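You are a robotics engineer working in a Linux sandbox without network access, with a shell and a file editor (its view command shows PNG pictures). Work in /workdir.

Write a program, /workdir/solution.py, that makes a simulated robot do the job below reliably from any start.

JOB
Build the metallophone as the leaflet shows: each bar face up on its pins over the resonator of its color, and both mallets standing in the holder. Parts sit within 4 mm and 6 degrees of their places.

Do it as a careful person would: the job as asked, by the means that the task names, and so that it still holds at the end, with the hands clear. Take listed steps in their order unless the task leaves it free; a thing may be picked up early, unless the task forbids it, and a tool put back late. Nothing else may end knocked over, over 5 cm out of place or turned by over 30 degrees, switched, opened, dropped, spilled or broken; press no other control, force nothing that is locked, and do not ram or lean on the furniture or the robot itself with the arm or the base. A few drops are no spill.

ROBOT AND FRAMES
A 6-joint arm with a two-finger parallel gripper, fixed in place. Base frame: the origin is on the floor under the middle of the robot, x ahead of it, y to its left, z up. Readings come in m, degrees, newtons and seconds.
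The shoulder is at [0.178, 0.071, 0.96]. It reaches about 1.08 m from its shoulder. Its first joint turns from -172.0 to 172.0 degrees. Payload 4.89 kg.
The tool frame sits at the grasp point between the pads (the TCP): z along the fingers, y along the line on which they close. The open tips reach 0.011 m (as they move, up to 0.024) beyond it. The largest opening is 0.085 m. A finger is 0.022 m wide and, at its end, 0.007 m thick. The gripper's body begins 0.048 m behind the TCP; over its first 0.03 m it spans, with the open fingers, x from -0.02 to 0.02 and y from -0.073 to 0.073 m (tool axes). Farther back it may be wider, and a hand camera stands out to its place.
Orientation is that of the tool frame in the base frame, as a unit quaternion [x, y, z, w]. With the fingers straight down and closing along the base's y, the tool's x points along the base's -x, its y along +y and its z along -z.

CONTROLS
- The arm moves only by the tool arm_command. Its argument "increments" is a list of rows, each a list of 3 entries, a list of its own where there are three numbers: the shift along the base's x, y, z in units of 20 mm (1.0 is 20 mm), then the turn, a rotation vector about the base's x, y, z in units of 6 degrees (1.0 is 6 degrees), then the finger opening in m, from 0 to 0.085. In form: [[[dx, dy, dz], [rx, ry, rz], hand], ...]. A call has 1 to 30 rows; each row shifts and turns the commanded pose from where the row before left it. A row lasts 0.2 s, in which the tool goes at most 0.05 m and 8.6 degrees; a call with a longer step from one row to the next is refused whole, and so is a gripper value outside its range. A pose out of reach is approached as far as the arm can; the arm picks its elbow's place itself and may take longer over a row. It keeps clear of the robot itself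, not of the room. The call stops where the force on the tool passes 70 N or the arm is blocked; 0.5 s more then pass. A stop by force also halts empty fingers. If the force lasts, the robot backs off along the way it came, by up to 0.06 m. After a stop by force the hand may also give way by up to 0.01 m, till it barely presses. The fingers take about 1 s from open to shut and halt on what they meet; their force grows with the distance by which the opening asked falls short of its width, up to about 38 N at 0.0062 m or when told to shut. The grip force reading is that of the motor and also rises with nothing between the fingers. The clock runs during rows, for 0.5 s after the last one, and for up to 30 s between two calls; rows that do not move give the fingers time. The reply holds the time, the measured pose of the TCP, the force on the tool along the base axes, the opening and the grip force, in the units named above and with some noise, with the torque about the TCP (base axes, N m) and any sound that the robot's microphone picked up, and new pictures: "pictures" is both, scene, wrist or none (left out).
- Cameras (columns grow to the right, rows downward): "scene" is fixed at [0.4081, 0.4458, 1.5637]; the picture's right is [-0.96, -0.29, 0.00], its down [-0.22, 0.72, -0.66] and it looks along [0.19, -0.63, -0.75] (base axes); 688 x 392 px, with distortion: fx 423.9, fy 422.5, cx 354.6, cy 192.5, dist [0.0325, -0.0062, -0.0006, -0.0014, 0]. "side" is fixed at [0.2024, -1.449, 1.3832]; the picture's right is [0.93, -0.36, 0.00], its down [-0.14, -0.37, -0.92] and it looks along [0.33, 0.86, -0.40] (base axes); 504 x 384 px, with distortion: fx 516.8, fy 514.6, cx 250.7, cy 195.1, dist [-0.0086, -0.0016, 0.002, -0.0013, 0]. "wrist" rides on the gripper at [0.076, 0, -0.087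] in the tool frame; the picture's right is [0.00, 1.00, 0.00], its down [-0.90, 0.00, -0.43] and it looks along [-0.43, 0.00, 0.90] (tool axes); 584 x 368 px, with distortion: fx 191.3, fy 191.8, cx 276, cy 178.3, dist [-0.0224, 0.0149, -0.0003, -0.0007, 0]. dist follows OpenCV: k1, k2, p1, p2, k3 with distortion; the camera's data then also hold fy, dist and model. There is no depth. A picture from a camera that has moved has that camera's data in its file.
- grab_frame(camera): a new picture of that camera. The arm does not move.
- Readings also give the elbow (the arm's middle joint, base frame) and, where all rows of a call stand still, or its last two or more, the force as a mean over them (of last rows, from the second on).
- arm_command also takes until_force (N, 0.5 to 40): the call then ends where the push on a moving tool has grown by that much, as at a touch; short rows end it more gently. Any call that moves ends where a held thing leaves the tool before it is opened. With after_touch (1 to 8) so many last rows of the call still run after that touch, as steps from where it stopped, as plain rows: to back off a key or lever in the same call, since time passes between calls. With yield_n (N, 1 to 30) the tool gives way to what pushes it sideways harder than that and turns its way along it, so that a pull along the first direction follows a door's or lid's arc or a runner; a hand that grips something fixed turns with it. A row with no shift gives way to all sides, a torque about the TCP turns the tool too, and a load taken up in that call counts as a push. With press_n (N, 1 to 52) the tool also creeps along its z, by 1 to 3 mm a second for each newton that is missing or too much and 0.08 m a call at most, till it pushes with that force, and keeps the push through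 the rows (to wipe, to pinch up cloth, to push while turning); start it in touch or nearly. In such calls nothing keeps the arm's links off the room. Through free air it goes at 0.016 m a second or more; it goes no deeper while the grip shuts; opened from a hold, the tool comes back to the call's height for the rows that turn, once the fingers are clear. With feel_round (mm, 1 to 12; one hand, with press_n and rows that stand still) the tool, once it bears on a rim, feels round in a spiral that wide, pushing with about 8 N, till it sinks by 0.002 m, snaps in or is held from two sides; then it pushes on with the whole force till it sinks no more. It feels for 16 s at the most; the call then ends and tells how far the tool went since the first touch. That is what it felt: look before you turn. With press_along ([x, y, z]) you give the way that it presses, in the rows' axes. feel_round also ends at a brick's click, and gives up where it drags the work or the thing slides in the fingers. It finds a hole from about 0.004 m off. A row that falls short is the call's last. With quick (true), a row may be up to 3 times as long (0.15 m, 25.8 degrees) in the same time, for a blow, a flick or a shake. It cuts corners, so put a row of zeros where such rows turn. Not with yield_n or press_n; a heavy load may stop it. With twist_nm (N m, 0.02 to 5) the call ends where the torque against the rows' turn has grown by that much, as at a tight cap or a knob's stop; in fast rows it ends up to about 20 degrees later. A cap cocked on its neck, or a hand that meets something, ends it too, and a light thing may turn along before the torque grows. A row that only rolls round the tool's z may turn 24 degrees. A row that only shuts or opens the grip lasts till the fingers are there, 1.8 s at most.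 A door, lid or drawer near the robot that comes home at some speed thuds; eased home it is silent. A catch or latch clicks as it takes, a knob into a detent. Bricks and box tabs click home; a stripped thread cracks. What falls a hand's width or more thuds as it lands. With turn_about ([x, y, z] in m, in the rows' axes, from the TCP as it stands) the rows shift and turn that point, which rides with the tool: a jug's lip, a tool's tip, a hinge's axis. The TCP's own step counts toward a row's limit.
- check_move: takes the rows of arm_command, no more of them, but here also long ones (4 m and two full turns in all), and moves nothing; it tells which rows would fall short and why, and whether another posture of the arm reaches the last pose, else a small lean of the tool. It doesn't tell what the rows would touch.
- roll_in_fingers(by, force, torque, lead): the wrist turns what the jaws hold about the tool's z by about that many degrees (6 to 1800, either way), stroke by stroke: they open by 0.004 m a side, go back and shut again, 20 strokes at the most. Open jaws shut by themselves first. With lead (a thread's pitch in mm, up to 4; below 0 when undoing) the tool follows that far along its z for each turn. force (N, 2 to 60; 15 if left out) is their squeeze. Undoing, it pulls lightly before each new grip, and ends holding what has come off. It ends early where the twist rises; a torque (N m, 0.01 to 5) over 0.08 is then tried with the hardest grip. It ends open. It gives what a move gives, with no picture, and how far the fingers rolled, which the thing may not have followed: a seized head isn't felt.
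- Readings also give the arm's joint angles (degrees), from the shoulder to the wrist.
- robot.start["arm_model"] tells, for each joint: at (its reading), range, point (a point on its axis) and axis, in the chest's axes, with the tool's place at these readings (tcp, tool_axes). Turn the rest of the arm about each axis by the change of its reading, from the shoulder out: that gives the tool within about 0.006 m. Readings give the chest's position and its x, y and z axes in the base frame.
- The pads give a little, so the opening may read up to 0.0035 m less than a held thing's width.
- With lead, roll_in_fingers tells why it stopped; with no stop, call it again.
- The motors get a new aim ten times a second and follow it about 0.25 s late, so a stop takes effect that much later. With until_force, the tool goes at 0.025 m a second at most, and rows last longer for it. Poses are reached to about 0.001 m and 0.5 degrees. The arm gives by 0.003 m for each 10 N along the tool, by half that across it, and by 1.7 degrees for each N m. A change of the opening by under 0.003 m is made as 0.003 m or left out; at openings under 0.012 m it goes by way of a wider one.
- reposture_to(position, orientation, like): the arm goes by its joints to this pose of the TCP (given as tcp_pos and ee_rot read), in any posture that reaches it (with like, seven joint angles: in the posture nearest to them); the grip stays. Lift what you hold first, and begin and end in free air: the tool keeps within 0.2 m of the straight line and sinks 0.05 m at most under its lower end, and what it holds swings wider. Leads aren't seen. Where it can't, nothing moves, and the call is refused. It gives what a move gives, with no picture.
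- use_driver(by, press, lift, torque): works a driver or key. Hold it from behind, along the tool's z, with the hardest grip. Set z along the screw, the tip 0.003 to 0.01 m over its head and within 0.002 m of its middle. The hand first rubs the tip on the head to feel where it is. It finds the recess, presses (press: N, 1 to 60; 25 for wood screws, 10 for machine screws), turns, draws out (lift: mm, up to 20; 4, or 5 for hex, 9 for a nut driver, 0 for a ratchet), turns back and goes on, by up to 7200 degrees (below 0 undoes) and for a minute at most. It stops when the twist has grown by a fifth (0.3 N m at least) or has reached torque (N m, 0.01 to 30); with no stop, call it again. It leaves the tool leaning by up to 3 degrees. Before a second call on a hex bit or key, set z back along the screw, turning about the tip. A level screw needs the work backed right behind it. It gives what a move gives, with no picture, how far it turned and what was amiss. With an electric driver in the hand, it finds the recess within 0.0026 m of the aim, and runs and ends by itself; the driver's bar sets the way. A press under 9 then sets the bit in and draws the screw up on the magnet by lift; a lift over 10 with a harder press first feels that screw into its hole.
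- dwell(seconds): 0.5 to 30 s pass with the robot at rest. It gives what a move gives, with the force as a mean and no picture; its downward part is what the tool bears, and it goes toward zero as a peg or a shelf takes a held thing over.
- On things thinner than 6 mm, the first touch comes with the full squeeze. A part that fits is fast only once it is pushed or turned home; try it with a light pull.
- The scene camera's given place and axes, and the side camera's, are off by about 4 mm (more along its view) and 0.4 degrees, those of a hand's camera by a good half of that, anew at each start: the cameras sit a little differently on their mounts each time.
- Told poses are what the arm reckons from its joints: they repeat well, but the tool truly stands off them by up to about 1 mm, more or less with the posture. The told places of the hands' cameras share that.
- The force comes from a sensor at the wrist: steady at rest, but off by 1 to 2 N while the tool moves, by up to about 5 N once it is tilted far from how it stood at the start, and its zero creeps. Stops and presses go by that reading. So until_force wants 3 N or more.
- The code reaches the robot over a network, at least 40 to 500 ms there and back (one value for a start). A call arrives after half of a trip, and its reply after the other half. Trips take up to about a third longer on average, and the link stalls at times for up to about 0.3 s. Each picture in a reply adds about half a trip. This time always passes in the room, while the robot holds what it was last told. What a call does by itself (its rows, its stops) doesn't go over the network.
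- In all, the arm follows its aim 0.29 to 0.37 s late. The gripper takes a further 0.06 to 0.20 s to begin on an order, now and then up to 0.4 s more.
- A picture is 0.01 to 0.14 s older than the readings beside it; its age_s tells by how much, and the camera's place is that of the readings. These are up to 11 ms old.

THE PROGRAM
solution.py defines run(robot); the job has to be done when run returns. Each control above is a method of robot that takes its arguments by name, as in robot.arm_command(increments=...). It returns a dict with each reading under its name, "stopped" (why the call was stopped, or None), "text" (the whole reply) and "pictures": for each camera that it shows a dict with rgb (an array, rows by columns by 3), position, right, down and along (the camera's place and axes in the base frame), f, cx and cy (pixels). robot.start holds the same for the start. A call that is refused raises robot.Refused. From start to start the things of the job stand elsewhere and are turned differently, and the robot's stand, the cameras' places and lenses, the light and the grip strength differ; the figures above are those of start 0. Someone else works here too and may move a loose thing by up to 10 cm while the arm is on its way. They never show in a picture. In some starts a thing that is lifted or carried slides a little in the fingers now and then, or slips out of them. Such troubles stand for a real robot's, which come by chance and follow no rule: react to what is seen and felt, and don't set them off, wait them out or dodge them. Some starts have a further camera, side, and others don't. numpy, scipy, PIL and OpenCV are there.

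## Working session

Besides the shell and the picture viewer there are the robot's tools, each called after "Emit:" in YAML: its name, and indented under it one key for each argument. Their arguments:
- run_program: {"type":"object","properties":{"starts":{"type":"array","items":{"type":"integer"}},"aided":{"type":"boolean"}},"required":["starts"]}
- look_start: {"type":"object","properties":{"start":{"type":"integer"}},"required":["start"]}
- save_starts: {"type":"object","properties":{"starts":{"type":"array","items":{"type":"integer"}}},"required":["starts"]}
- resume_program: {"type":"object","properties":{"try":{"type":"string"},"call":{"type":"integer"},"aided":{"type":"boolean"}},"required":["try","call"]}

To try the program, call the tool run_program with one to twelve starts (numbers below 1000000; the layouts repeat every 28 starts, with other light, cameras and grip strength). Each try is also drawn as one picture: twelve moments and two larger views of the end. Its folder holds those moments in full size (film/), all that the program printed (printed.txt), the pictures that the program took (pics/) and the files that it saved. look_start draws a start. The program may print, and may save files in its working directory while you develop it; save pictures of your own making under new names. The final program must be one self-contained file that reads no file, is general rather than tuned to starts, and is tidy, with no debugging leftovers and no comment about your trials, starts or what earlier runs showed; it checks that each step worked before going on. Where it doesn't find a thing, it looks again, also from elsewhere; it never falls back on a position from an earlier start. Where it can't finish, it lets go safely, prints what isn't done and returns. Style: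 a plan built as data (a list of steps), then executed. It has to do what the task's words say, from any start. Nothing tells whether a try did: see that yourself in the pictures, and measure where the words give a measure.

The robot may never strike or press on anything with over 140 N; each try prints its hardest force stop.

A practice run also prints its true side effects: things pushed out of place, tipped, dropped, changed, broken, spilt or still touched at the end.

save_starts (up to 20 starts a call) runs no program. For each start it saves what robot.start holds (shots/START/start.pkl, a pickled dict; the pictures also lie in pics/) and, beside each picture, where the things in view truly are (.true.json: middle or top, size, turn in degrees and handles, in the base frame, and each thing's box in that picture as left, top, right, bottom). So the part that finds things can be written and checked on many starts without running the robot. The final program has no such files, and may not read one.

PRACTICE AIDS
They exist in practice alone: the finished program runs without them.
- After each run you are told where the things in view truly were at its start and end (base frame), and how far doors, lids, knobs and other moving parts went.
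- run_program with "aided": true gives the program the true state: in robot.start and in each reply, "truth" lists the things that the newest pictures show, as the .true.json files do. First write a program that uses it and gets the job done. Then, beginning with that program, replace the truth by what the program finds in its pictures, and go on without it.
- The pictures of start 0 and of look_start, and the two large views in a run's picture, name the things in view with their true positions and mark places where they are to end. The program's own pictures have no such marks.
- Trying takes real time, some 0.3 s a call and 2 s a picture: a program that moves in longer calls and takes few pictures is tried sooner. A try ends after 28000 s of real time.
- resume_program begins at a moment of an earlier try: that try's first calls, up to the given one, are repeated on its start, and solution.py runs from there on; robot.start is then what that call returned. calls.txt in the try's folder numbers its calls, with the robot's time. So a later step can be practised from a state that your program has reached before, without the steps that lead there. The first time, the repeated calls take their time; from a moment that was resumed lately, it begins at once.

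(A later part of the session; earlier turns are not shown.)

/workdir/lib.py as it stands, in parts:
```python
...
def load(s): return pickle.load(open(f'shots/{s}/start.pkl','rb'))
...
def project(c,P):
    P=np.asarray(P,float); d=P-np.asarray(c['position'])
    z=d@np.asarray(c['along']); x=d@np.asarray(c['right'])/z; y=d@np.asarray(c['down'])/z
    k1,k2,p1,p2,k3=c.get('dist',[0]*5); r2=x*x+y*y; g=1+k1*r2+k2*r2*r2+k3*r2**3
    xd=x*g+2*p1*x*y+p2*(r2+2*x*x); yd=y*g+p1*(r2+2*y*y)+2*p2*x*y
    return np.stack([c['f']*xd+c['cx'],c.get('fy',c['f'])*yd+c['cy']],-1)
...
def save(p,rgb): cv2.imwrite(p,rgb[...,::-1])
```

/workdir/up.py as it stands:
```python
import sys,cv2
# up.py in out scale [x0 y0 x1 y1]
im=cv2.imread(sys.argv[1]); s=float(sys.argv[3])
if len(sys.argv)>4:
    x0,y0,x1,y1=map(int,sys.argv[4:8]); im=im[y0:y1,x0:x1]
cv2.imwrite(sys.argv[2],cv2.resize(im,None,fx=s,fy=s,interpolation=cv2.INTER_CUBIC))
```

Emit:
run_program:
  starts: [0]
  aided: true

```text
start 0: the program ran to its end; ended at 65 s after 59 calls; force stops 0; side effects: none; picture: runs/004_start0/film.png
truly, at the start (base frame, m): pin rail middle [0.56, -0.27, 0.765], turned -90.0 degrees; pin rail middle [0.615, -0.27, 0.765], turned -90.0 degrees; low c tone bar middle [0.718, 0.06, 0.76], turned -90.0 degrees; red resonator middle [0.728, -0.566, 0.788], turned -90.0 degrees; d tone bar middle [0.55, 0.06, 0.76], turned -90.0 degrees; orange resonator middle [0.668, -0.626, 0.784], turned -90.0 degrees; e tone bar middle [0.83, 0.06, 0.76], turned -90.0 degrees; yellow resonator middle [0.728, -0.686, 0.78], turned -90.0 degrees; f tone bar middle [0.606, 0.06, 0.76], turned -90.0 degrees; green resonator middle [0.668, -0.506, 0.778], turned -90.0 degrees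; g tone bar middle [0.55, -0.6, 0.76], turned -90.0 degrees; blue resonator middle [0.656, -0.685, 0.775], turned -157.0 degrees; a tone bar middle [0.763, 0.073, 0.76], turned -87.0 degrees; purple resonator middle [0.739, -0.633, 0.772], turned -125.0 degrees; b tone bar middle [0.662, 0.06, 0.76], turned -90.0 degrees; pink resonator middle [0.668, -0.566, 0.769], turned -90.0 degrees
truly, at the end (base frame, m): pin rail middle [0.56, -0.27, 0.765], turned -90.0 degrees; pin rail middle [0.615, -0.27, 0.765], turned -90.0 degrees; low c tone bar middle [0.718, 0.06, 0.76], turned -90.0 degrees; red resonator middle [0.728, -0.566, 0.788], turned -90.0 degrees; d tone bar middle [0.55, 0.06, 0.76], turned -90.0 degrees; orange resonator middle [0.668, -0.626, 0.784], turned -90.0 degrees; e tone bar middle [0.83, 0.06, 0.76], turned -90.0 degrees; yellow resonator middle [0.728, -0.686, 0.78], turned -90.0 degrees; f tone bar middle [0.606, 0.06, 0.76], turned -90.0 degrees; green resonator middle [0.668, -0.506, 0.778], turned -90.0 degrees; g tone bar middle [0.55, -0.6, 0.76], turned -90.0 degrees; blue resonator middle [0.656, -0.685, 0.775], turned -157.0 degrees; a tone bar middle [0.763, 0.073, 0.76], turned -87.0 degrees; purple resonator middle [0.739, -0.633, 0.772], turned -125.0 degrees; b tone bar middle [0.662, 0.06, 0.76], turned -90.0 degrees; pink resonator middle [0.668, -0.566, 0.769], turned -90.0 degrees
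0.49] [-40.0, 51.7, 0.0, 51.8, 103.6, 90.0, -130.5] 22.8 [0.4, 1.1, 0.2] 3.2 1.3
frameR-90 [ 0.0017  0.0004 -0.0002] [  -0.62   -0.21 -134.2 ] [-39.7, 52.0, 0.0, 51.3, 103.1, 90.5, -175.5] 25.1 [0.9, 1.0, -0.1] 2.8 2.2
frameL-90 [ 2.100e-03 -2.771e-01  1.000e-04] [  -0.62   -0.21 -134.3 ] [-39.6, 51.8, 0.0, 51.6, 103.2, 90.4, -175.3] 26.3 [0.2, 0.2, -0.1] 1.6 1.2
frameL90 [0.0001 0.     0.    ] [-0.24 -0.08  0.16] [-21.8, 37.1, 0.0, 78.1, 115.4, 90.2, -111.9] 28.8 [0.5, -0.3, -0.3] 3.7 2.0
barsA [ 0.0002  0.0002 -0.0001] [0.34 0.11 0.23] [-5.9, 39.6, 0.0, 73.7, 113.2, 89.7, -6.0] 32.5 [0.1, -0.2, 0.1] 6.5 2.3
barsB [ 0.0002 -0.0003  0.0003] [-0.11 -0.11 -0.34] [-6.5, 36.5, 0.0, 94.9, 131.6, 90.1, -6.1] 34.3 [0.4, 0.8, 0.3] 2.9 1.4
barsC [-0.0002  0.0001  0.    ] [-0.11 -0.34  0.23] [-7.8, 25.4, 0.0, 115.1, 140.8, 90.1, -8.0] 36.0 [0.1, 0.3, -0.2] 3.0 1.3
rails [-0.0005 -0.0004 -0.0008] [ 0.11  0.23 -0.34] [-38.5, 29.4, 0.0, 101.9, 131.0, 90.1, -38.3] 38.8 [0.1, 0.7, 0.2] 4.4 2.1
railsL [0.0001 0.0004 0.0003] [-0.23 -0.34  0.23] [-26.7, 27.4, 0.0, 111.6, 139.3, 90.1, -26.9] 40.7 [0.1, 0.0, -0.6] 3.6 1.4
railsR [ 0.     -0.0004  0.0001] [-0.11  0.34  0.23] [-47.6, 39.7, 0.0, 88.9, 128.5, 90.3, -47.7] 43.2 [-0.3, 1.3, -0.5] 4.5 1.2
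tubes [-0.0004  0.      0.0001] [ 0.34  0.   -0.11] [-51.0, 66.9, 0.0, 22.3, 88.8, 89.8, -50.8] 46.5 [-0.1, 1.2, 0.0] 4.3 1.4
mallets [-0.0967  0.0007  0.0076] [ 0.23 -0.11 -0.23] [-49.8, 77.2, 0.0, 1.7, 78.8, 89.8, -49.6] 47.7 [-0.4, 0.1, -0.3] 2.0 1.5
tubes2 [-0.0006  0.0004  0.0003] [ 0.   -0.11 -0.23] [-53.7, 57.8, 0.0, 44.6, 102.4, 89.9, -53.5] 49.4 [0.3, 0.5, 0.0] 3.1 1.3
g [-0.0001 -0.0001  0.0006] [-0.23  0.11  0.34] [-58.7, 48.1, 0.0, 63.0, 111.3, 90.2, -59.1] 51.0 [0.8, 0.5, -0.7] 3.3 1.3
g2 [ 0.0005  0.     -0.0005] [ 0.11  0.23 -0.11] [-58.7, 48.4, 0.0, 62.6, 110.8, 90.1, -58.7] 53.0 [0.4, 0.8, 0.4] 3.0 1.4
g3 [ 0.0004 -0.0001  0.0005] [ 0.34 -0.23 -0.11] [-58.9, 48.2, 0.0, 62.8, 111.0, 89.6, -58.8] 54.3 [0.4, 0.3, 0.0] 2.5 1.5
g4 [-0.0003  0.     -0.0003] [-0.34  0.   -0.11] [-58.8, 48.1, 0.0, 63.3, 111.7, 90.2, -58.7] 55.6 [0.4, 0.3, 0.4] 2.3 2.3
side [-0.0001 -0.0001 -0.0004] [-0.25  0.12  0.03] [-51.6, 24.8, 0.0, 127.4, 179.8, 60.0, -44.2] 58.3 [0.1, 0.5, 0.6] 4.3 1.7
sideR [-0.0002 -0.0007  0.0001] [ 0.03 -0.24  0.25] [-54.6, 38.1, 0.0, 100.4, 164.5, 58.1, -47.3] 60.3 [0.4, 1.3, 0.4] 3.0 1.6
sideL [-0.0002  0.0001  0.0003] [0.11 0.23 0.04] [-32.9, 28.1, 0.0, 123.8, 186.8, 69.5, -26.3] 62.8 [-0.1, 0.7, 0.0] 4.6 2.3
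```

```bash
cd /workdir/runs/004_start0; ls . pics | head -100 | tr '\n' ' '; sed -n 2,60p printed.txt | cut -c1-300; head -8 calls.txt | cut -c1-300; cd /workdir; python3 - <<'E'
from lib import *
import glob
def S(n): return pickle.load(open(glob.glob(f'runs/004_start0/shot_*_{n}.pkl')[0],'rb'))
save('v/a.png',np.vstack([np.hstack([cv2.resize(S(n)['rgb'],None,fx=1.6,fy=1.6,interpolation=cv2.INTER_CUBIC) for n in r]) for r in(['leaf','leafL'],['leafR','leafR2'])]))
E
```

```text
.: calls.txt film film.png pics printed.txt shot_00_over.pkl shot_01_leaf.pkl shot_02_leafL.pkl shot_03_leafR.pkl shot_04_leafR2.pkl shot_05_frame.pkl shot_06_frameL.pkl shot_07_frameR.pkl shot_08_frameR90.pkl shot_09_frameR-90.pkl shot_10_frameL-90.pkl shot_11_frameL90.pkl shot_12_barsA.pkl shot_13_barsB.pkl shot_14_barsC.pkl shot_15_rails.pkl shot_16_railsL.pkl shot_17_railsR.pkl shot_18_tubes.pkl shot_19_mallets.pkl shot_20_tubes2.pkl shot_21_g.pkl shot_22_g2.pkl shot_23_g3.pkl shot_24_g4.pkl shot_25_side.pkl shot_26_sideR.pkl shot_27_sideL.pkl solution.py  pics: 000_scene.json 000_scene.png 000_side.json 000_side.png 000_wrist.json 000_wrist.png 002_wrist.json 002_wrist.png 004_wrist.json 004_wrist.png 007_wrist.json 007_wrist.png 009_wrist.json 009_wrist.png 011_wrist.json 011_wrist.png 015_wrist.json 015_wrist.png 017_wrist.json 017_wrist.png 020_wrist.json 020_wrist.png 022_wrist.json 022_wrist.png 025_wrist.json 025_wrist.png 027_wrist.json 027_wrist.png 029_wrist.json 029_wrist.png 032_wrist.json 032_wrist.png 034_wrist.json 034_wrist.png 036_wrist.json 036_wrist.png 039_wrist.json 039_wrist.png 041_wrist.json 041_wrist.png 043_wrist.json 043_wrist.png 047_wrist.json 047_wrist.png 049_wrist.json 049_wrist.png 051_wrist.json 051_wrist.png 054_wrist.json 054_wrist.png 056_wrist.json 056_wrist.png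 058_wrist.json 058_wrist.png 061_wrist.json 061_wrist.png 063_wrist.json 063_wrist.png 065_wrist.json 065_wrist.png 068_wrist.json 068_wrist.png over [0.     0.0009 0.    ] [0. 0. 0.] [-33.0, 29.6, 0.0, 65.9, 95.5, 90.0, -33.0] 2.4 [0.3, 0.0, 0.1] 3.2 1.3
time_s: 2.4
tcp_pos: [0.72, -0.2691, 1.05]
ee_rot: [0.0, 1.0, 0.0, 0.0]
ft_force: [0.3, 0.0, 0.1]
moment: [-0.02, 0.04, 0.0]
gripper_width: 0.0852
grasp_force: 0.2
joint angles: [-33.0, 29.6, 0.0, 65.9, 95.5, 90.0, -33.0]
elbow: [0.24, -0.109, 1.329]
joints allow a turn about the tool's z of: [200.0, -140.0]
chest position: [-0.0, -0.0, 0.9602]
chest axes: [[1.0, 0.0001, 0.0], [-0.0001, 1.0, 0.0], [0.0, 0.0, 1.0]]
taken
['stopped', 'text', 'taken', 'truth', 'pictures'] ['stopped', 'text', 'time_s', 'tcp_pos', 'ee_rot', 'ft_force', 'moment', 'gripper_width', 'grasp_force', 'joint angles', 'elbow', "joints allow a turn about the tool's z of", 'chest position', 'chest axes', 'truth', 'pictures']
leaf [ 0.0005 -0.0004  0.    ] [ 0.01  0.23 -0.36] [-33.0, 36.7, 0.0, 81.0, 152.8, 69.7, -26.3] 4.5 [0.1, 0.8, 1.0] 2.7 2.2
leafL [-0.0002 -0.0005 -0.0005] [ 0.17 -0.13  0.19] [-25.2, 41.0, 0.0, 86.3, 169.4, 72.2, -18.4] 7.2 [0.3, 0.5, 0.3] 3.0 2.3
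leafR [0.     0.0006 0.0004] [-0.3  -0.13  0.12] [-38.9, 48.4, 0.0, 71.1, 157.5, 63.7, -30.0] 10.2 [0.5, 0.7, 0.4] 3.7 1.2
leafR2 [-0.0005  0.     -0.0002] [ 0.17 -0.03  0.19] [-41.0, 48.0, 0.0, 80.3, 165.2, 62.1, -31.7] 11.7 [0.6, 0.6, 0.8] 1.3 1.2
frame [ 0.0003 -0.0001 -0.0001] [ 0.23  0.11 -0.11] [-29.2, 44.0, 0.0, 61.3, 105.2, 89.9, -29.2] 15.3 [0.3, 0.1, -0.5] 2.4 1.1
frameL [-0.001  -0.0003  0.    ] [ 0.11  0.11 -0.11] [-21.1, 40.9, 0.0, 71.5, 112.2, 89.9, -21.0] 17.0 [-0.3, -0.1, -0.1] 1.9 1.0
frameR [0.0006 0.     0.0002] [-0.34  0.   -0.11] [-37.5, 54.4, 0.0, 46.8, 101.3, 90.2, -37.4] 19.3 [0.3, 0.7, 0.0] 2.5 1.5
frameR90 [ 0.0009 -0.0006 -0.0003] [-0.08 -0.08  0.49] [-40.0, 51.7, 0.0, 51.8, 103.6, 90.0, -130.5] 22.8 [0.4, 1.1, 0.2] 3.2 1.3
frameR-90 [ 0.0017  0.0004 -0.0002] [  -0.62   -0.21 -134.2 ] [-39.7, 52.0, 0.0, 51.3, 103.1, 90.5, -175.5] 25.1 [0.9, 1.0, -0.1] 2.8 2.2
frameL-90 [ 2.100e-03 -2.771e-01  1.000e-04] [  -0.62   -0.21 -134.3 ] [-39.6, 51.8, 0.0, 51.6, 103.2, 90.4, -175.3] 26.3 [0.2, 0.2, -0.1] 1.6 1.2
frameL90 [0.0001 0.     0.    ] [-0.24 -0.08  0.16] [-21.8, 37.1, 0.0, 78.1, 115.4, 90.2, -111.9] 28.8 [0.5, -0.3, -0.3] 3.7 2.0
barsA [ 0.0002  0.0002 -0.0001] [0.34 0.11 0.23] [-5.9, 39.6, 0.0, 73.7, 113.2, 89.7, -6.0] 32.5 [0.1, -0.2, 0.1] 6.5 2.3
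barsB [ 0.0002 -0.0003  0.0003] [-0.11 -0.11 -0.34] [-6.5, 36.5, 0.0, 94.9, 131.6, 90.1, -6.1] 34.3 [0.4, 0.8, 0.3] 2.9 1.4
barsC [-0.0002  0.0001  0.    ] [-0.11 -0.34  0.23] [-7.8, 25.4, 0.0, 115.1, 140.8, 90.1, -8.0] 36.0 [0.1, 0.3, -0.2] 3.0 1.3
rails [-0.0005 -0.0004 -0.0008] [ 0.11  0.23 -0.34] [-38.5, 29.4, 0.0, 101.9, 131.0, 90.1, -38.3] 38.8 [0.1, 0.7, 0.2] 4.4 2.1
railsL [0.0001 0.0004 0.0003] [-0.23 -0.34  0.23] [-26.7, 27.4, 0.0, 111.6, 139.3, 90.1, -26.9] 40.7 [0.1, 0.0, -0.6] 3.6 1.4
railsR [ 0.     -0.0004  0.0001] [-0.11  0.34  0.23] [-47.6, 39.7, 0.0, 88.9, 128.5, 90.3, -47.7] 43.2 [-0.3, 1.3, -0.5] 4.5 1.2
tubes [-0.0004  0.      0.0001] [ 0.34  0.   -0.11] [-51.0, 66.9, 0.0, 22.3, 88.8, 89.8, -50.8] 46.5 [-0.1, 1.2, 0.0] 4.3 1.4
mallets [-0.0967  0.0007  0.0076] [ 0.23 -0.11 -0.23] [-49.8, 77.2, 0.0, 1.7, 78.8, 89.8, -49.6] 47.7 [-0.4, 0.1, -0.3] 2.0 1.5
tubes2 [-0.0006  0.0004  0.0003] [ 0.   -0.11 -0.23] [-53.7, 57.8, 0.0, 44.6, 102.4, 89.9, -53.5] 49.4 [0.3, 0.5, 0.0] 3.1 1.3
g [-0.0001 -0.0001  0.0006] [-0.23  0.11  0.34] [-58.7, 48.1, 0.0, 63.0, 111.3, 90.2, -59.1] 51.0 [0.8, 0.5, -0.7] 3.3 1.3
g2 [ 0.0005  0.     -0.0005] [ 0.11  0.23 -0.11] [-58.7, 48.4, 0.0, 62.6, 110.8, 90.1, -58.7] 53.0 [0.4, 0.8, 0.4] 3.0 1.4
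g3 [ 0.0004 -0.0001  0.0005] [ 0.34 -0.23 -0.11] [-58.9, 48.2, 0.0, 62.8, 111.0, 89.6, -58.8] 54.3 [0.4, 0.3, 0.0] 2.5 1.5
g4 [-0.0003  0.     -0.0003] [-0.34  0.   -0.11] [-58.8, 48.1, 0.0, 63.3, 111.7, 90.2, -58.7] 55.6 [0.4, 0.3, 0.4] 2.3 2.3
side [-0.0001 -0.0001 -0.0004] [-0.25  0.12  0.03] [-51.6, 24.8, 0.0, 127.4, 179.8, 60.0, -44.2] 58.3 [0.1, 0.5, 0.6] 4.3 1.7
sideR [-0.0002 -0.0007  0.0001] [ 0.03 -0.24  0.25] [-54.6, 38.1, 0.0, 100.4, 164.5, 58.1, -47.3] 60.3 [0.4, 1.3, 0.4] 3.0 1.6
sideL [-0.0002  0.0001  0.0003] [0.11 0.23 0.04] [-32.9, 28.1, 0.0, 123.8, 186.8, 69.5, -26.3] 62.8 [-0.1, 0.7, 0.0] 4.6 2.3
1 2.4 s arm_command
2 2.5 s grab_frame
3 4.5 s arm_command
4 4.6 s grab_frame
5 7.2 s arm_command
6 7.3 s grab_frame
7 10.2 s arm_command
8 10.3 s grab_frame
```

View /workdir/v/a.png

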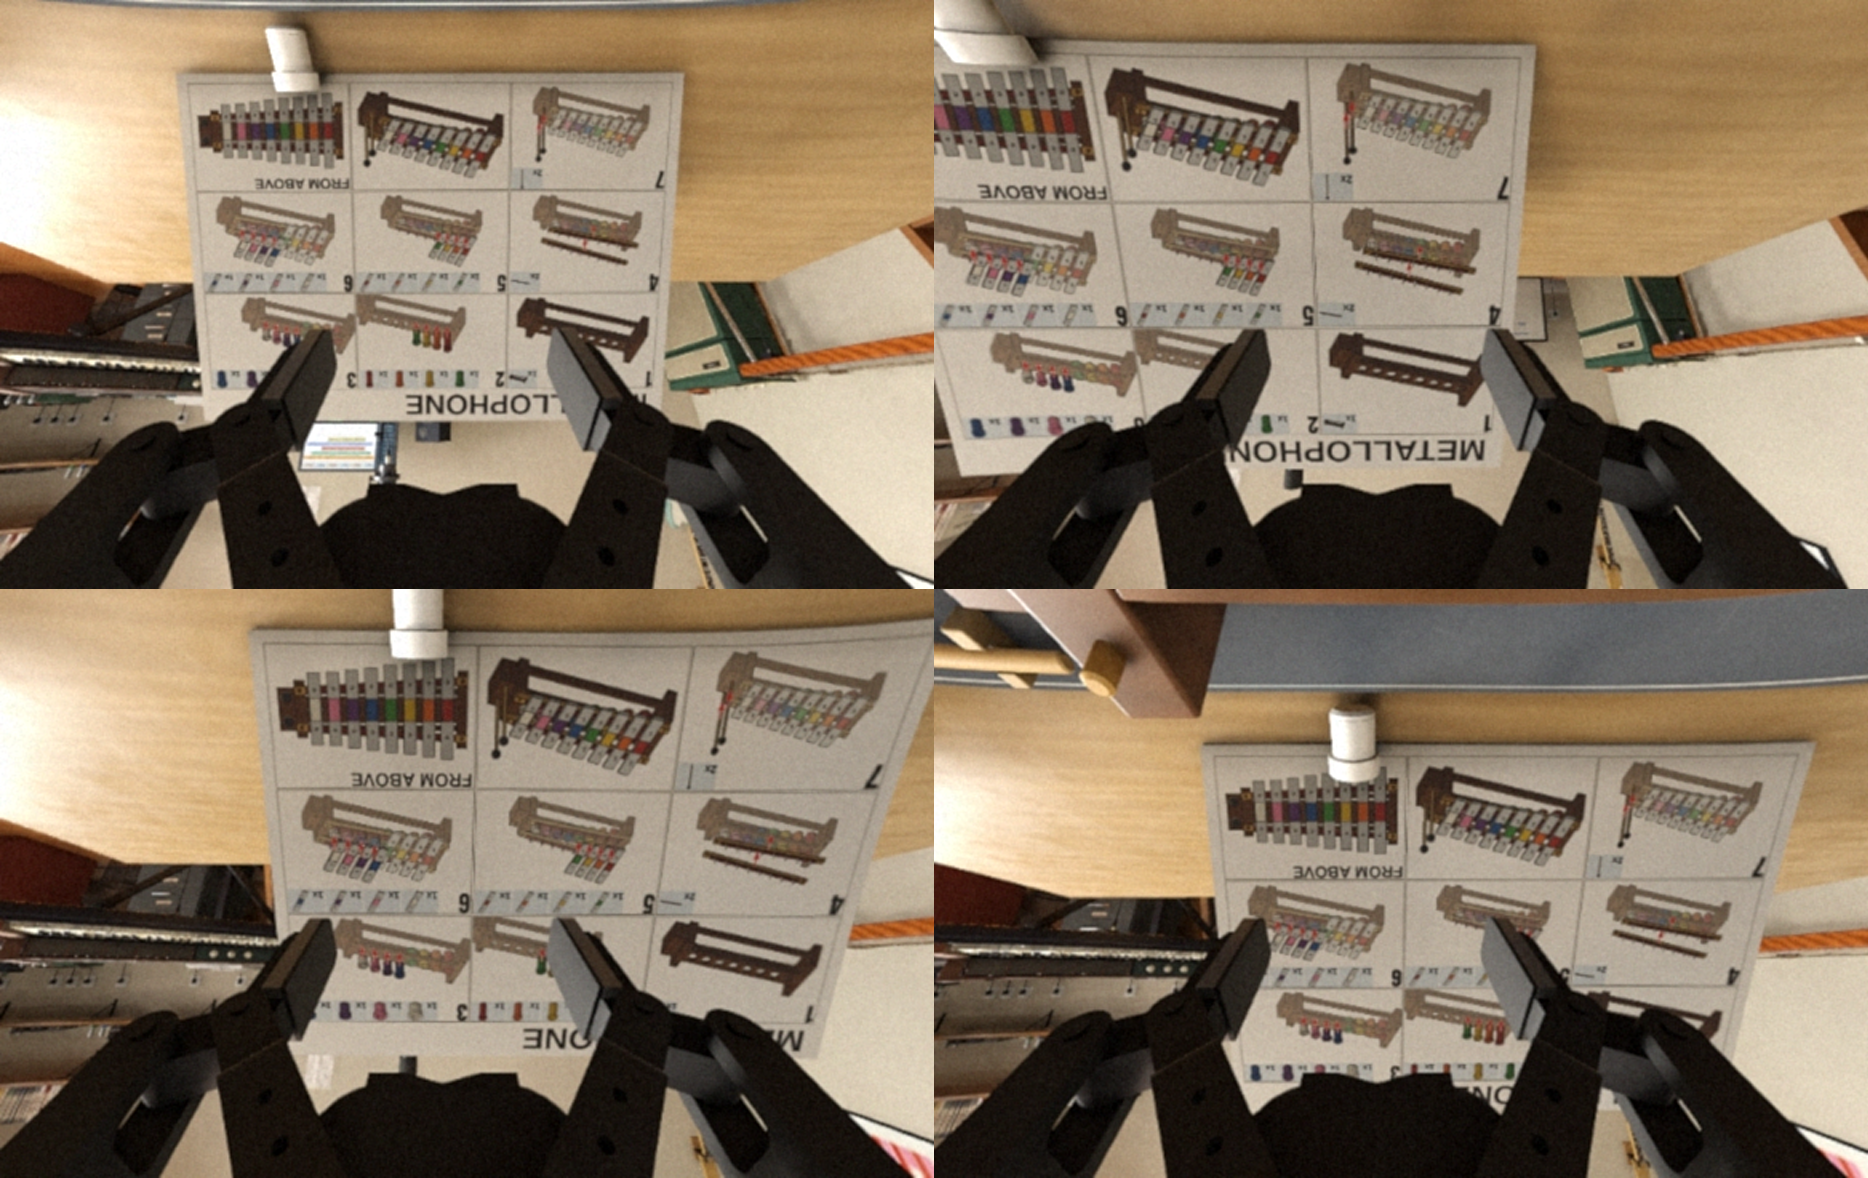

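```bash
cd /workdir; cat >> lib.py <<'E'
import glob
def S(n,run='004_start0'): return pickle.load(open(glob.glob(f'runs/{run}/shot_*_{n}.pkl')[0],'rb'))
def big(im,s): return cv2.resize(im,None,fx=s,fy=s,interpolation=cv2.INTER_CUBIC)
def grid(ims,n):
    h=max(i.shape[0] for i in ims);w=max(i.shape[1] for i in ims)
    ims=[np.pad(i,((0,h-i.shape[0]),(0,w-i.shape[1]),(0,0))) for i in ims]
    while len(ims)%n: ims.append(np.zeros_like(ims[0]))
    return np.vstack([np.hstack(ims[i:i+n]) for i in range(0,len(ims),n)])
E
python3 - <<'E'
from lib import *
save('v/a.png',grid([big(S(n)['rgb'][:290],1.6) for n in ['frame','frameL','frameR','frameR90','barsB','railsL','tubes2','g4']],2))
save('v/b.png',grid([big(S(n)['rgb'][:290],1.6) for n in ['side','sideR','sideL','mallets']],2))
E
```

```text
(no output)
```

View /workdir/v/a.png

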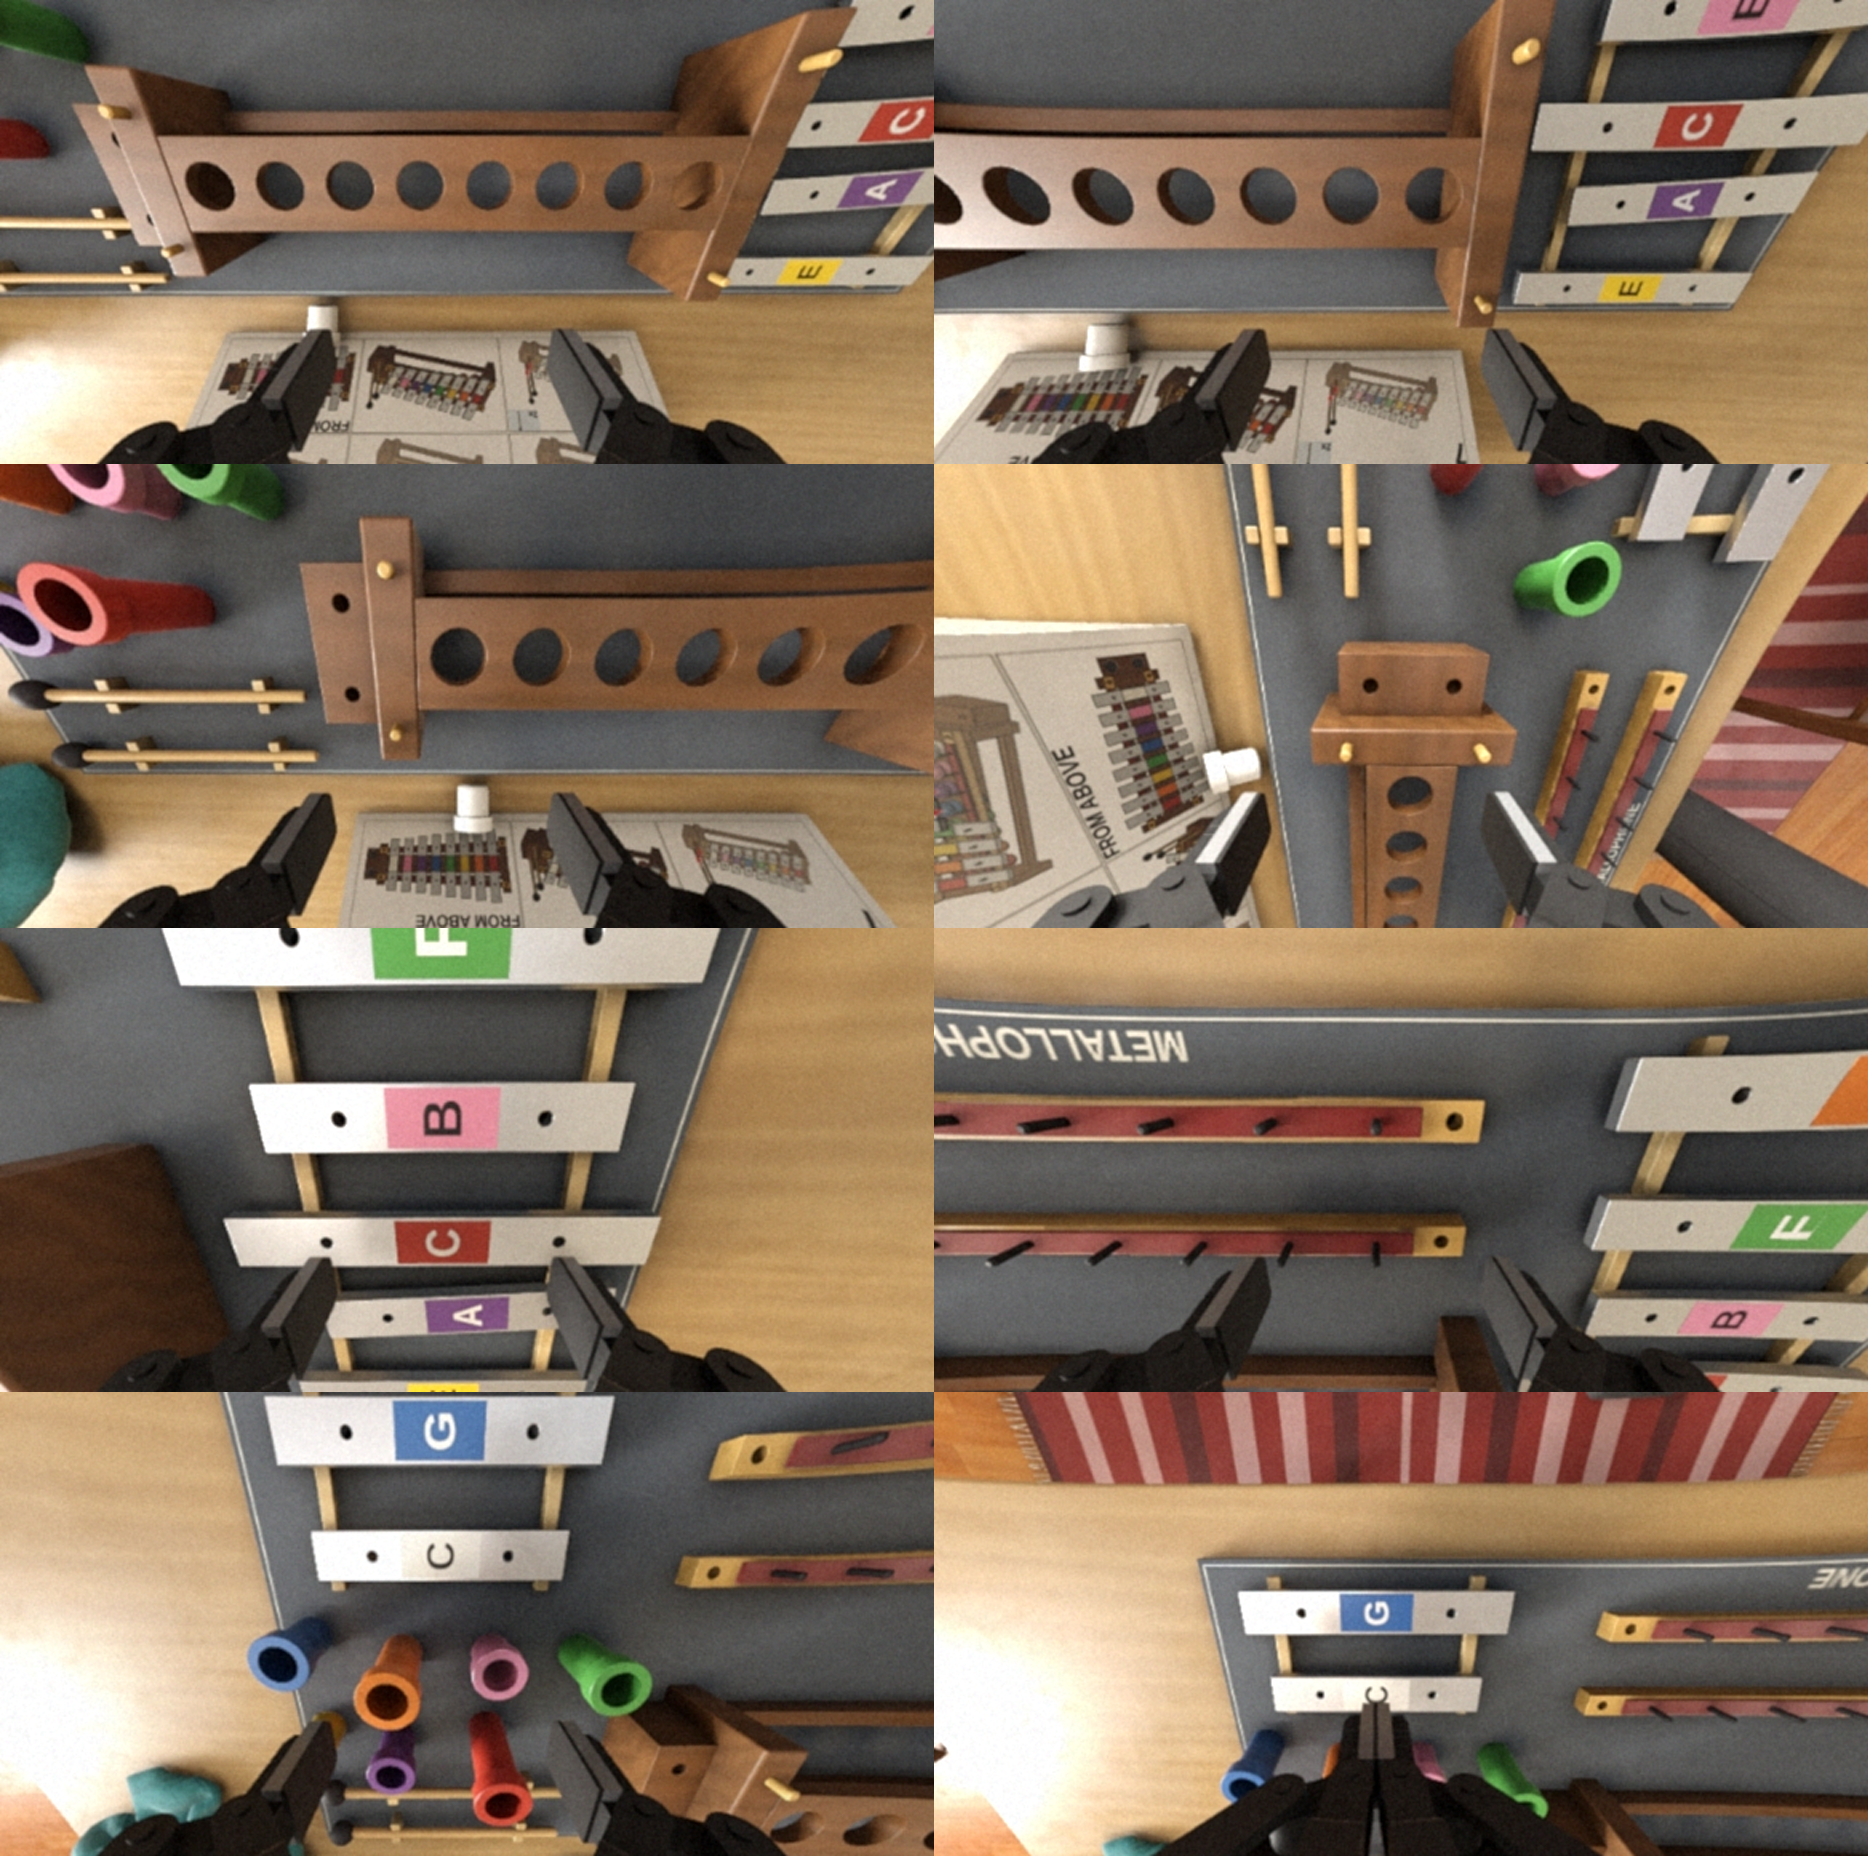

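View /workdir/v/b.png

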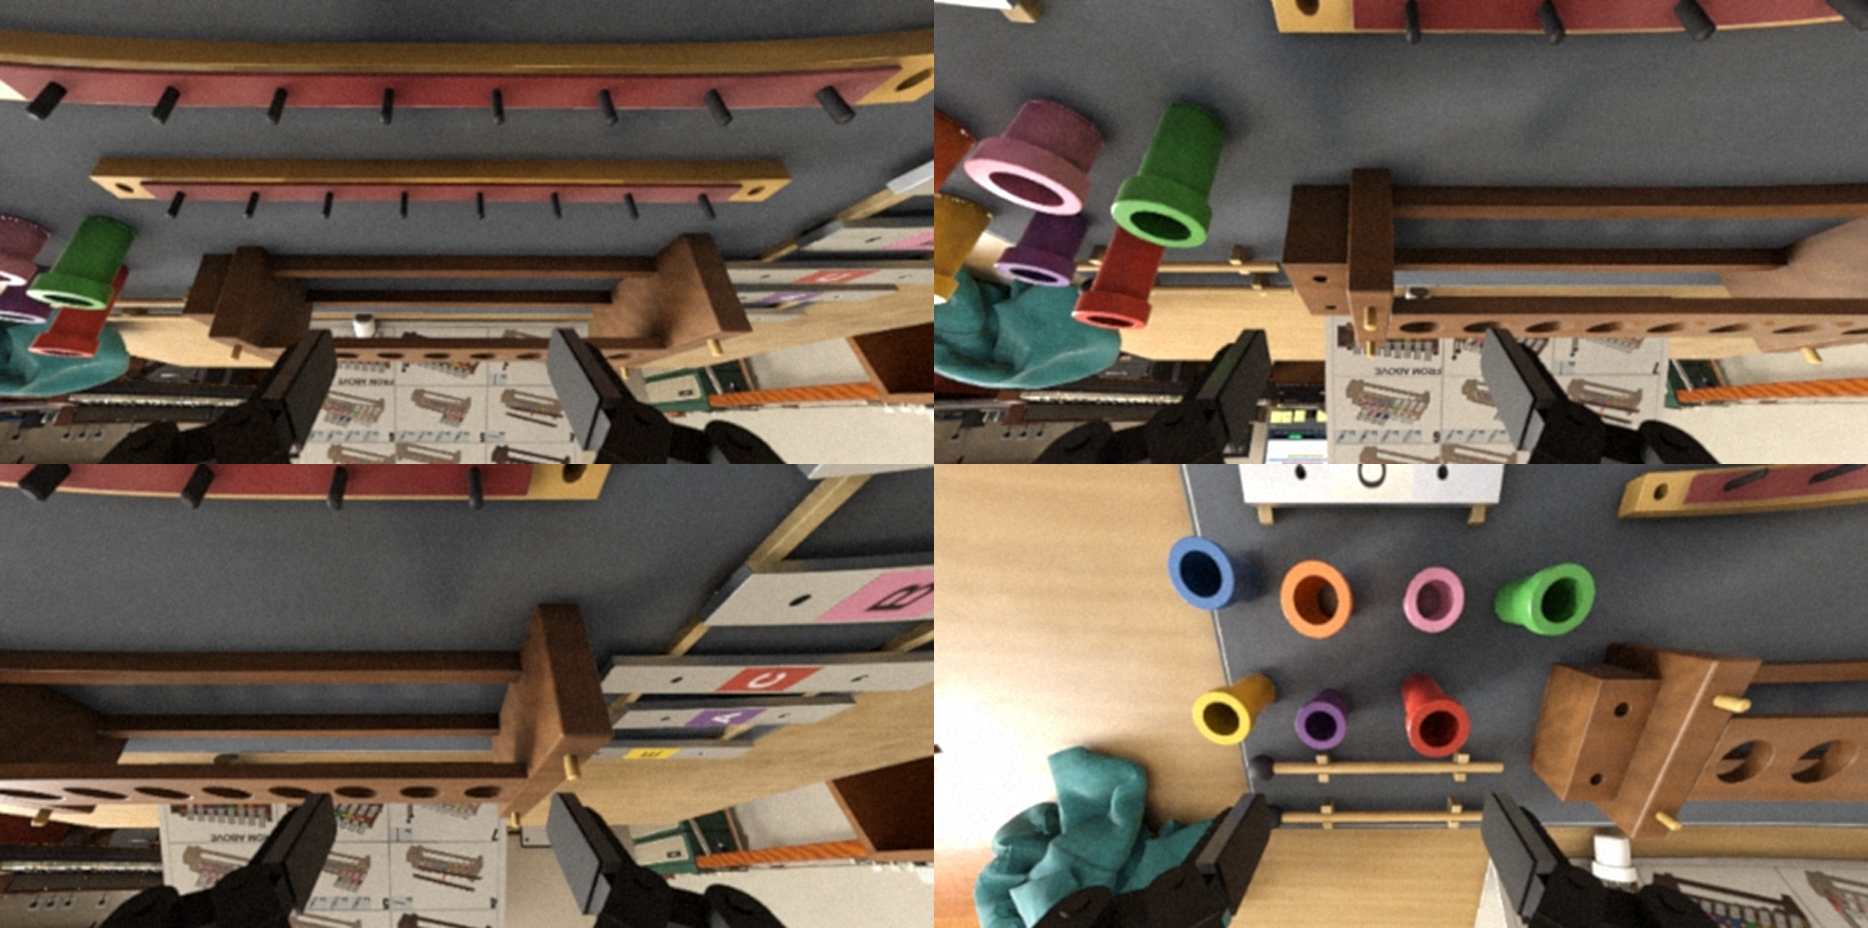

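```bash
cd /workdir; cat >> lib.py <<'E'
def ray(c,uv):
    K=np.array([[c['f'],0,c['cx']],[0,c.get('fy',c['f']),c['cy']],[0,0,1]])
    n=cv2.undistortPointsIter(np.array([[uv]],float),K,np.array(c['dist'],float),None,None,(3,50,1e-9))[0,0]
    d=n[0]*np.array(c['right'])+n[1]*np.array(c['down'])+np.array(c['along']); return d/np.linalg.norm(d)
def tri(obs):
    A=np.zeros((3,3));b=np.zeros(3)
    for c,uv in obs:
        d=ray(c,uv);M=np.eye(3)-np.outer(d,d);A+=M;b+=M@c['position']
    P=np.linalg.solve(A,b); return P,[float(np.linalg.norm(project(c,P)-uv).round(1)) for c,uv in obs]
def onz(c,uv,z):
    d=ray(c,uv); return c['position']+d*(z-c['position'][2])/d[2]
E
python3 - <<'E'
from lib import *
np.set_printoptions(precision=4,suppress=True)
off={'frame':(0,0),'frameL':(934,0),'frameR':(0,464),'frameR90':(934,464),'barsB':(0,928),'railsL':(934,928),'tubes2':(0,1392),'g4':(934,1392),'side':(0,0),'sideR':(934,0),'sideL':(0,464),'mallets':(934,464)}
def o(n,u,v): return S(n),(np.array([u,v])-off[n]+.5)/1.6-.5
def T(name,*a): print(name,*tri([o(*x) for x in a]))
T('peg near R top',('frameR',385,570),('frameR90',1484,753),('frame',103,112))
T('peg far R top',('frameR',395,735),('frameR90',1346,751),('frame',167,252))
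T('holder near',('frameR',340,603),('frameR90',1454,686),('mallets',1621,709))
T('holder far',('frameR',351,694),('frameR90',1370,685),('mallets',1596,779))
T('hole8',('frameR',458,657),('frameR90',1410,793),('frame',210,186))
T('hole7',('frameR',537,657),('frameR90',1406,845),('frame',280,186))
T('hole1',('frameL',1434,196),('frame',698,186))
T('blk a',('frameR',360,518),('frameR90',1516,733),('frame',85,66))
T('blk b',('frameR',419,758),('frameR90',1316,764),('frame',207,275))
T('holder a',('frameR',301,563),('frameR90',1488,655),('frame',72,104))
T('holder b',('frameR',327,722),('frameR90',1338,653),('frame',139,245))
T('peg near L top',('frameL',1527,48),('frame',836,57))
T('peg far L top',('frameL',1487,308),('frame',722,282))
T('wide a',('frameL',1493,326),('frame',718,299))
T('wide b',('frameL',1457,327),('frame',688,300))
T('board a',('frameL',1468,248),('frame',713,231))
T('board b',('frameL',1480,137),('frame',750,136))
T('ball near',('frameR',30,694),('mallets',1262,768))
T('tail near',('frameR',304,696),('mallets',1502,768),('frameR90',1351,597))
T('tail far',('frameR',317,757),('frameR90',1275,597))
T('rest near',('frameR',264,696),('mallets',1462,768),('frameR90',1350,535))
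T('rest near2',('frameR',112,694),('mallets',1324,768))
T('rail hole',('tubes2',713,1573),('g4',1602,1705),('frameR90',1592,689))
print('rail hole L',onz(*o('railsL',1441,1241),.761),onz(*o('railsL',1454,1121),.761),'end',onz(*o('railsL',1465,1256),.761),'felt',onz(*o('railsL',1412,1256),.764))
for u,v in [(1376,1265),(1282,1265),(1188,1264),(1092,1264),(990,1263)]: print('pin',onz(*o('railsL',u,v),.782))
print('bar',[onz(*o('barsB',*x),.764) for x in [(338,1118),(545,1118),(386,1083),(500,1083),(326,1242),(559,1242)]])
T('stretch',('side',275,277),('sideR',1393,218))
print('wide foot',onz(*o('sideL',538,605),.749),onz(*o('sideL',577,605),.749),'narrow foot',onz(*o('sideR',1352,170),.749),onz(*o('sideR',1389,170),.749))
print('mat',onz(*o('g4',1199,1560),.749),onz(*o('frameL',1735,310),.749))
off.update({'leaf':(0,0),'leafL':(934,0),'leafR':(0,589),'leafR2':(934,589)})
T('leaflet bl',('leaf',177,73),('leafR',250,631),('leafR2',1202,744))
T('leaflet br',('leaf',685,73),('leafL',1536,45),('leafR2',1815,742))
T('leaflet tl',('leaf',206,421),('leafL',960,474))
T('white top',('leaf',296,91),('leafR',419,657),('leafR2',1354,778))
T('white bot',('leaf',284,29),('leafR2',1352,711))
print(load(0)['arm_model'],load(5)['arm_model'])
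E
python3 up.py shots/0/pics/000_side.png v/a.png 6 130 0 250 150; python3 - <<'E'
from lib import *
ims=[]
for s in [1,5,7,13,23,6]:
  st=load(s)
  for cn in ['side']:
    c=st['pictures'][cn]; u,v=project(c,np.array(st['tcp_pos'])+[0,0,.1]).astype(int)
    im=np.pad(c['rgb'],((200,200),(200,200),(0,0)))[v+110:v+270,u+130:u+270]
    if im.size: ims.append(big(im,3))
ims.append(big(S('leafR')['rgb'][20:120,160:310][::-1,::-1],5)[:480,:840])
save('v/a.png',np.vstack([grid(ims[:-1],3),np.pad(ims[-1],((0,0),(0,1260-ims[-1].shape[1]),(0,0)))]))
E
```

```text
peg near R top [ 0.7133 -0.424   0.8323] [3.1, 1.9, 3.4]
peg far R top [ 0.7865 -0.4242  0.831 ] [1.7, 1.2, 1.7]
holder near [ 0.7254 -0.4518  0.8009] [0.6, 1.6, 1.6]
holder far [ 0.7738 -0.452   0.8013] [0.7, 1.9, 1.4]
hole8 [ 0.7494 -0.3922  0.8219] [1.9, 1.6, 1.9]
hole7 [ 0.7495 -0.3523  0.8217] [1.0, 1.4, 1.1]
hole1 [ 0.7485 -0.1105  0.8241] [0.0, 0.0]
blk a [ 0.6939 -0.4327  0.8228] [1.0, 1.7, 2.4]
blk b [ 0.8047 -0.4124  0.8228] [1.0, 1.0, 0.8]
holder a [ 0.7078 -0.47    0.8003] [1.7, 1.9, 2.6]
holder b [ 0.7917 -0.4703  0.8007] [1.2, 1.6, 1.3]
peg near L top [ 0.693  -0.0829  0.838 ] [0.2, 0.2]
peg far L top [ 0.8076 -0.0772  0.8292] [0.4, 0.4]
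wide a [ 0.8227 -0.0695  0.824 ] [0.4, 0.3]
wide b [ 0.8226 -0.0912  0.8254] [0.3, 0.2]
board a [ 0.7754 -0.09    0.8224] [0.0, 0.0]
board b [ 0.7227 -0.0915  0.8233] [0.2, 0.2]
ball near [ 0.7831 -0.6854  0.7672] [0.3, 0.2]
tail near [ 0.7863 -0.4981  0.7629] [1.0, 0.9, 2.0]
tail far [ 0.8365 -0.4989  0.7591] [0.3, 0.4]
rest near [ 0.7869 -0.5297  0.7608] [1.3, 1.1, 3.1]
rest near2 [ 0.7851 -0.638   0.7617] [0.7, 0.7]
rail hole [ 0.6146 -0.4404  0.7602] [1.5, 1.0, 1.7]
rail hole L [ 0.6141 -0.0975  0.761 ] [ 0.5588 -0.0976  0.761 ] end [ 0.6226 -0.0849  0.761 ] felt [ 0.6207 -0.1112  0.764 ]
pin [ 0.6132 -0.1284  0.782 ]
pin [ 0.6135 -0.1674  0.782 ]
pin [ 0.6134 -0.2066  0.782 ]
pin [ 0.6137 -0.2468  0.782 ]
pin [ 0.6133 -0.2875  0.782 ]
bar [array([0.6604, 0.021 , 0.764 ]), array([0.6607, 0.1014, 0.764 ]), array([0.6479, 0.0407, 0.764 ]), array([0.6481, 0.083 , 0.764 ]), array([0.7161, 0.0069, 0.764 ]), array([0.7165, 0.1158, 0.764 ])]
stretch [ 0.7159 -0.4088  0.7655] [0.2, 0.3]
wide foot [ 0.6746 -0.0899  0.749 ] [ 0.6745 -0.0703  0.749 ] narrow foot [ 0.6949 -0.4323  0.749 ] [ 0.6948 -0.4117  0.749 ]
mat [ 0.5199 -0.707   0.749 ] [0.8564 0.1719 0.749 ]
leaflet bl [ 0.9038 -0.4784  0.7425] [0.7, 1.0, 0.4]
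leaflet br [ 0.9046 -0.0574  0.7422] [0.6, 0.4, 0.7]
leaflet tl [ 1.0505 -0.4762  1.0034] [0.8, 0.9]
white top [ 0.8973 -0.3717  0.7748] [0.5, 0.4, 0.6]
white bot [ 0.8682 -0.3716  0.7513] [0.2, 0.3]
{'at': [-58.97, 9.87, 0.0, 94.38, 104.3, 90.0, -58.92], 'range': [[-170.0, 170.0], [-95.0, 112.0], [0.0, 0.0], [2.0, 164.0], [-66.0, 273.0], [-170.0, 170.0], [-175.0, 175.0]], 'point': [[0.06, 0.0, 0.0], [0.1782, 0.0711, 0.0], [0.1782, 0.0711, 0.0], [0.1036, -0.0588, 0.4187], [0.2994, -0.3844, 0.3222], [0.4082, -0.3189, 0.3222], [0.4598, -0.4047, 0.2223]], 'axis': [[0.0, 0.0, 1.0], [0.8569, 0.5155, 0.0], [0.0, 0.0, 0.0], [0.8569, 0.5155, 0.0], [-0.8569, -0.5155, 0.0], [-0.5155, 0.8569, -0.0009], [0.0004, -0.0008, -1.0]], 'slides': [False, False, False, False, False, False, False], 'tcp': [0.4599, -0.4048, 0.0803], 'tool_axes': [[-1.0, 0.0007, -0.0004], [0.0007, 1.0, -0.0008], [0.0004, -0.0008, -1.0]]} {'at': [24.77, -4.18, 0.0, 99.13, 94.94, 90.0, 24.79], 'range': [[-170.0, 170.0], [-95.0, 112.0], [0.0, 0.0], [2.0, 164.0], [-66.0, 273.0], [-170.0, 170.0], [-175.0, 175.0]], 'point': [[0.06, 0.0, 0.0], [0.0022, 0.1253, 0.0], [0.0022, 0.1253, 0.0], [0.0289, -0.0066, 0.4239], [0.3836, 0.157, 0.39], [0.3303, 0.2723, 0.39], [0.4211, 0.3142, 0.29]], 'axis': [[0.0, 0.0, 1.0], [-0.419, 0.908, 0.0], [0.0, 0.0, 0.0], [-0.419, 0.908, 0.0], [0.419, -0.908, 0.0], [-0.908, -0.419, 0.0001], [-0.0001, -0.0001, -1.0]], 'slides': [False, False, False, False, False, False, False], 'tcp': [0.4211, 0.3142, 0.148], 'tool_axes': [[-1.0, 0.0003, 0.0001], [0.0003, 1.0, -0.0001], [-0.0001, -0.0001, -1.0]]}
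```

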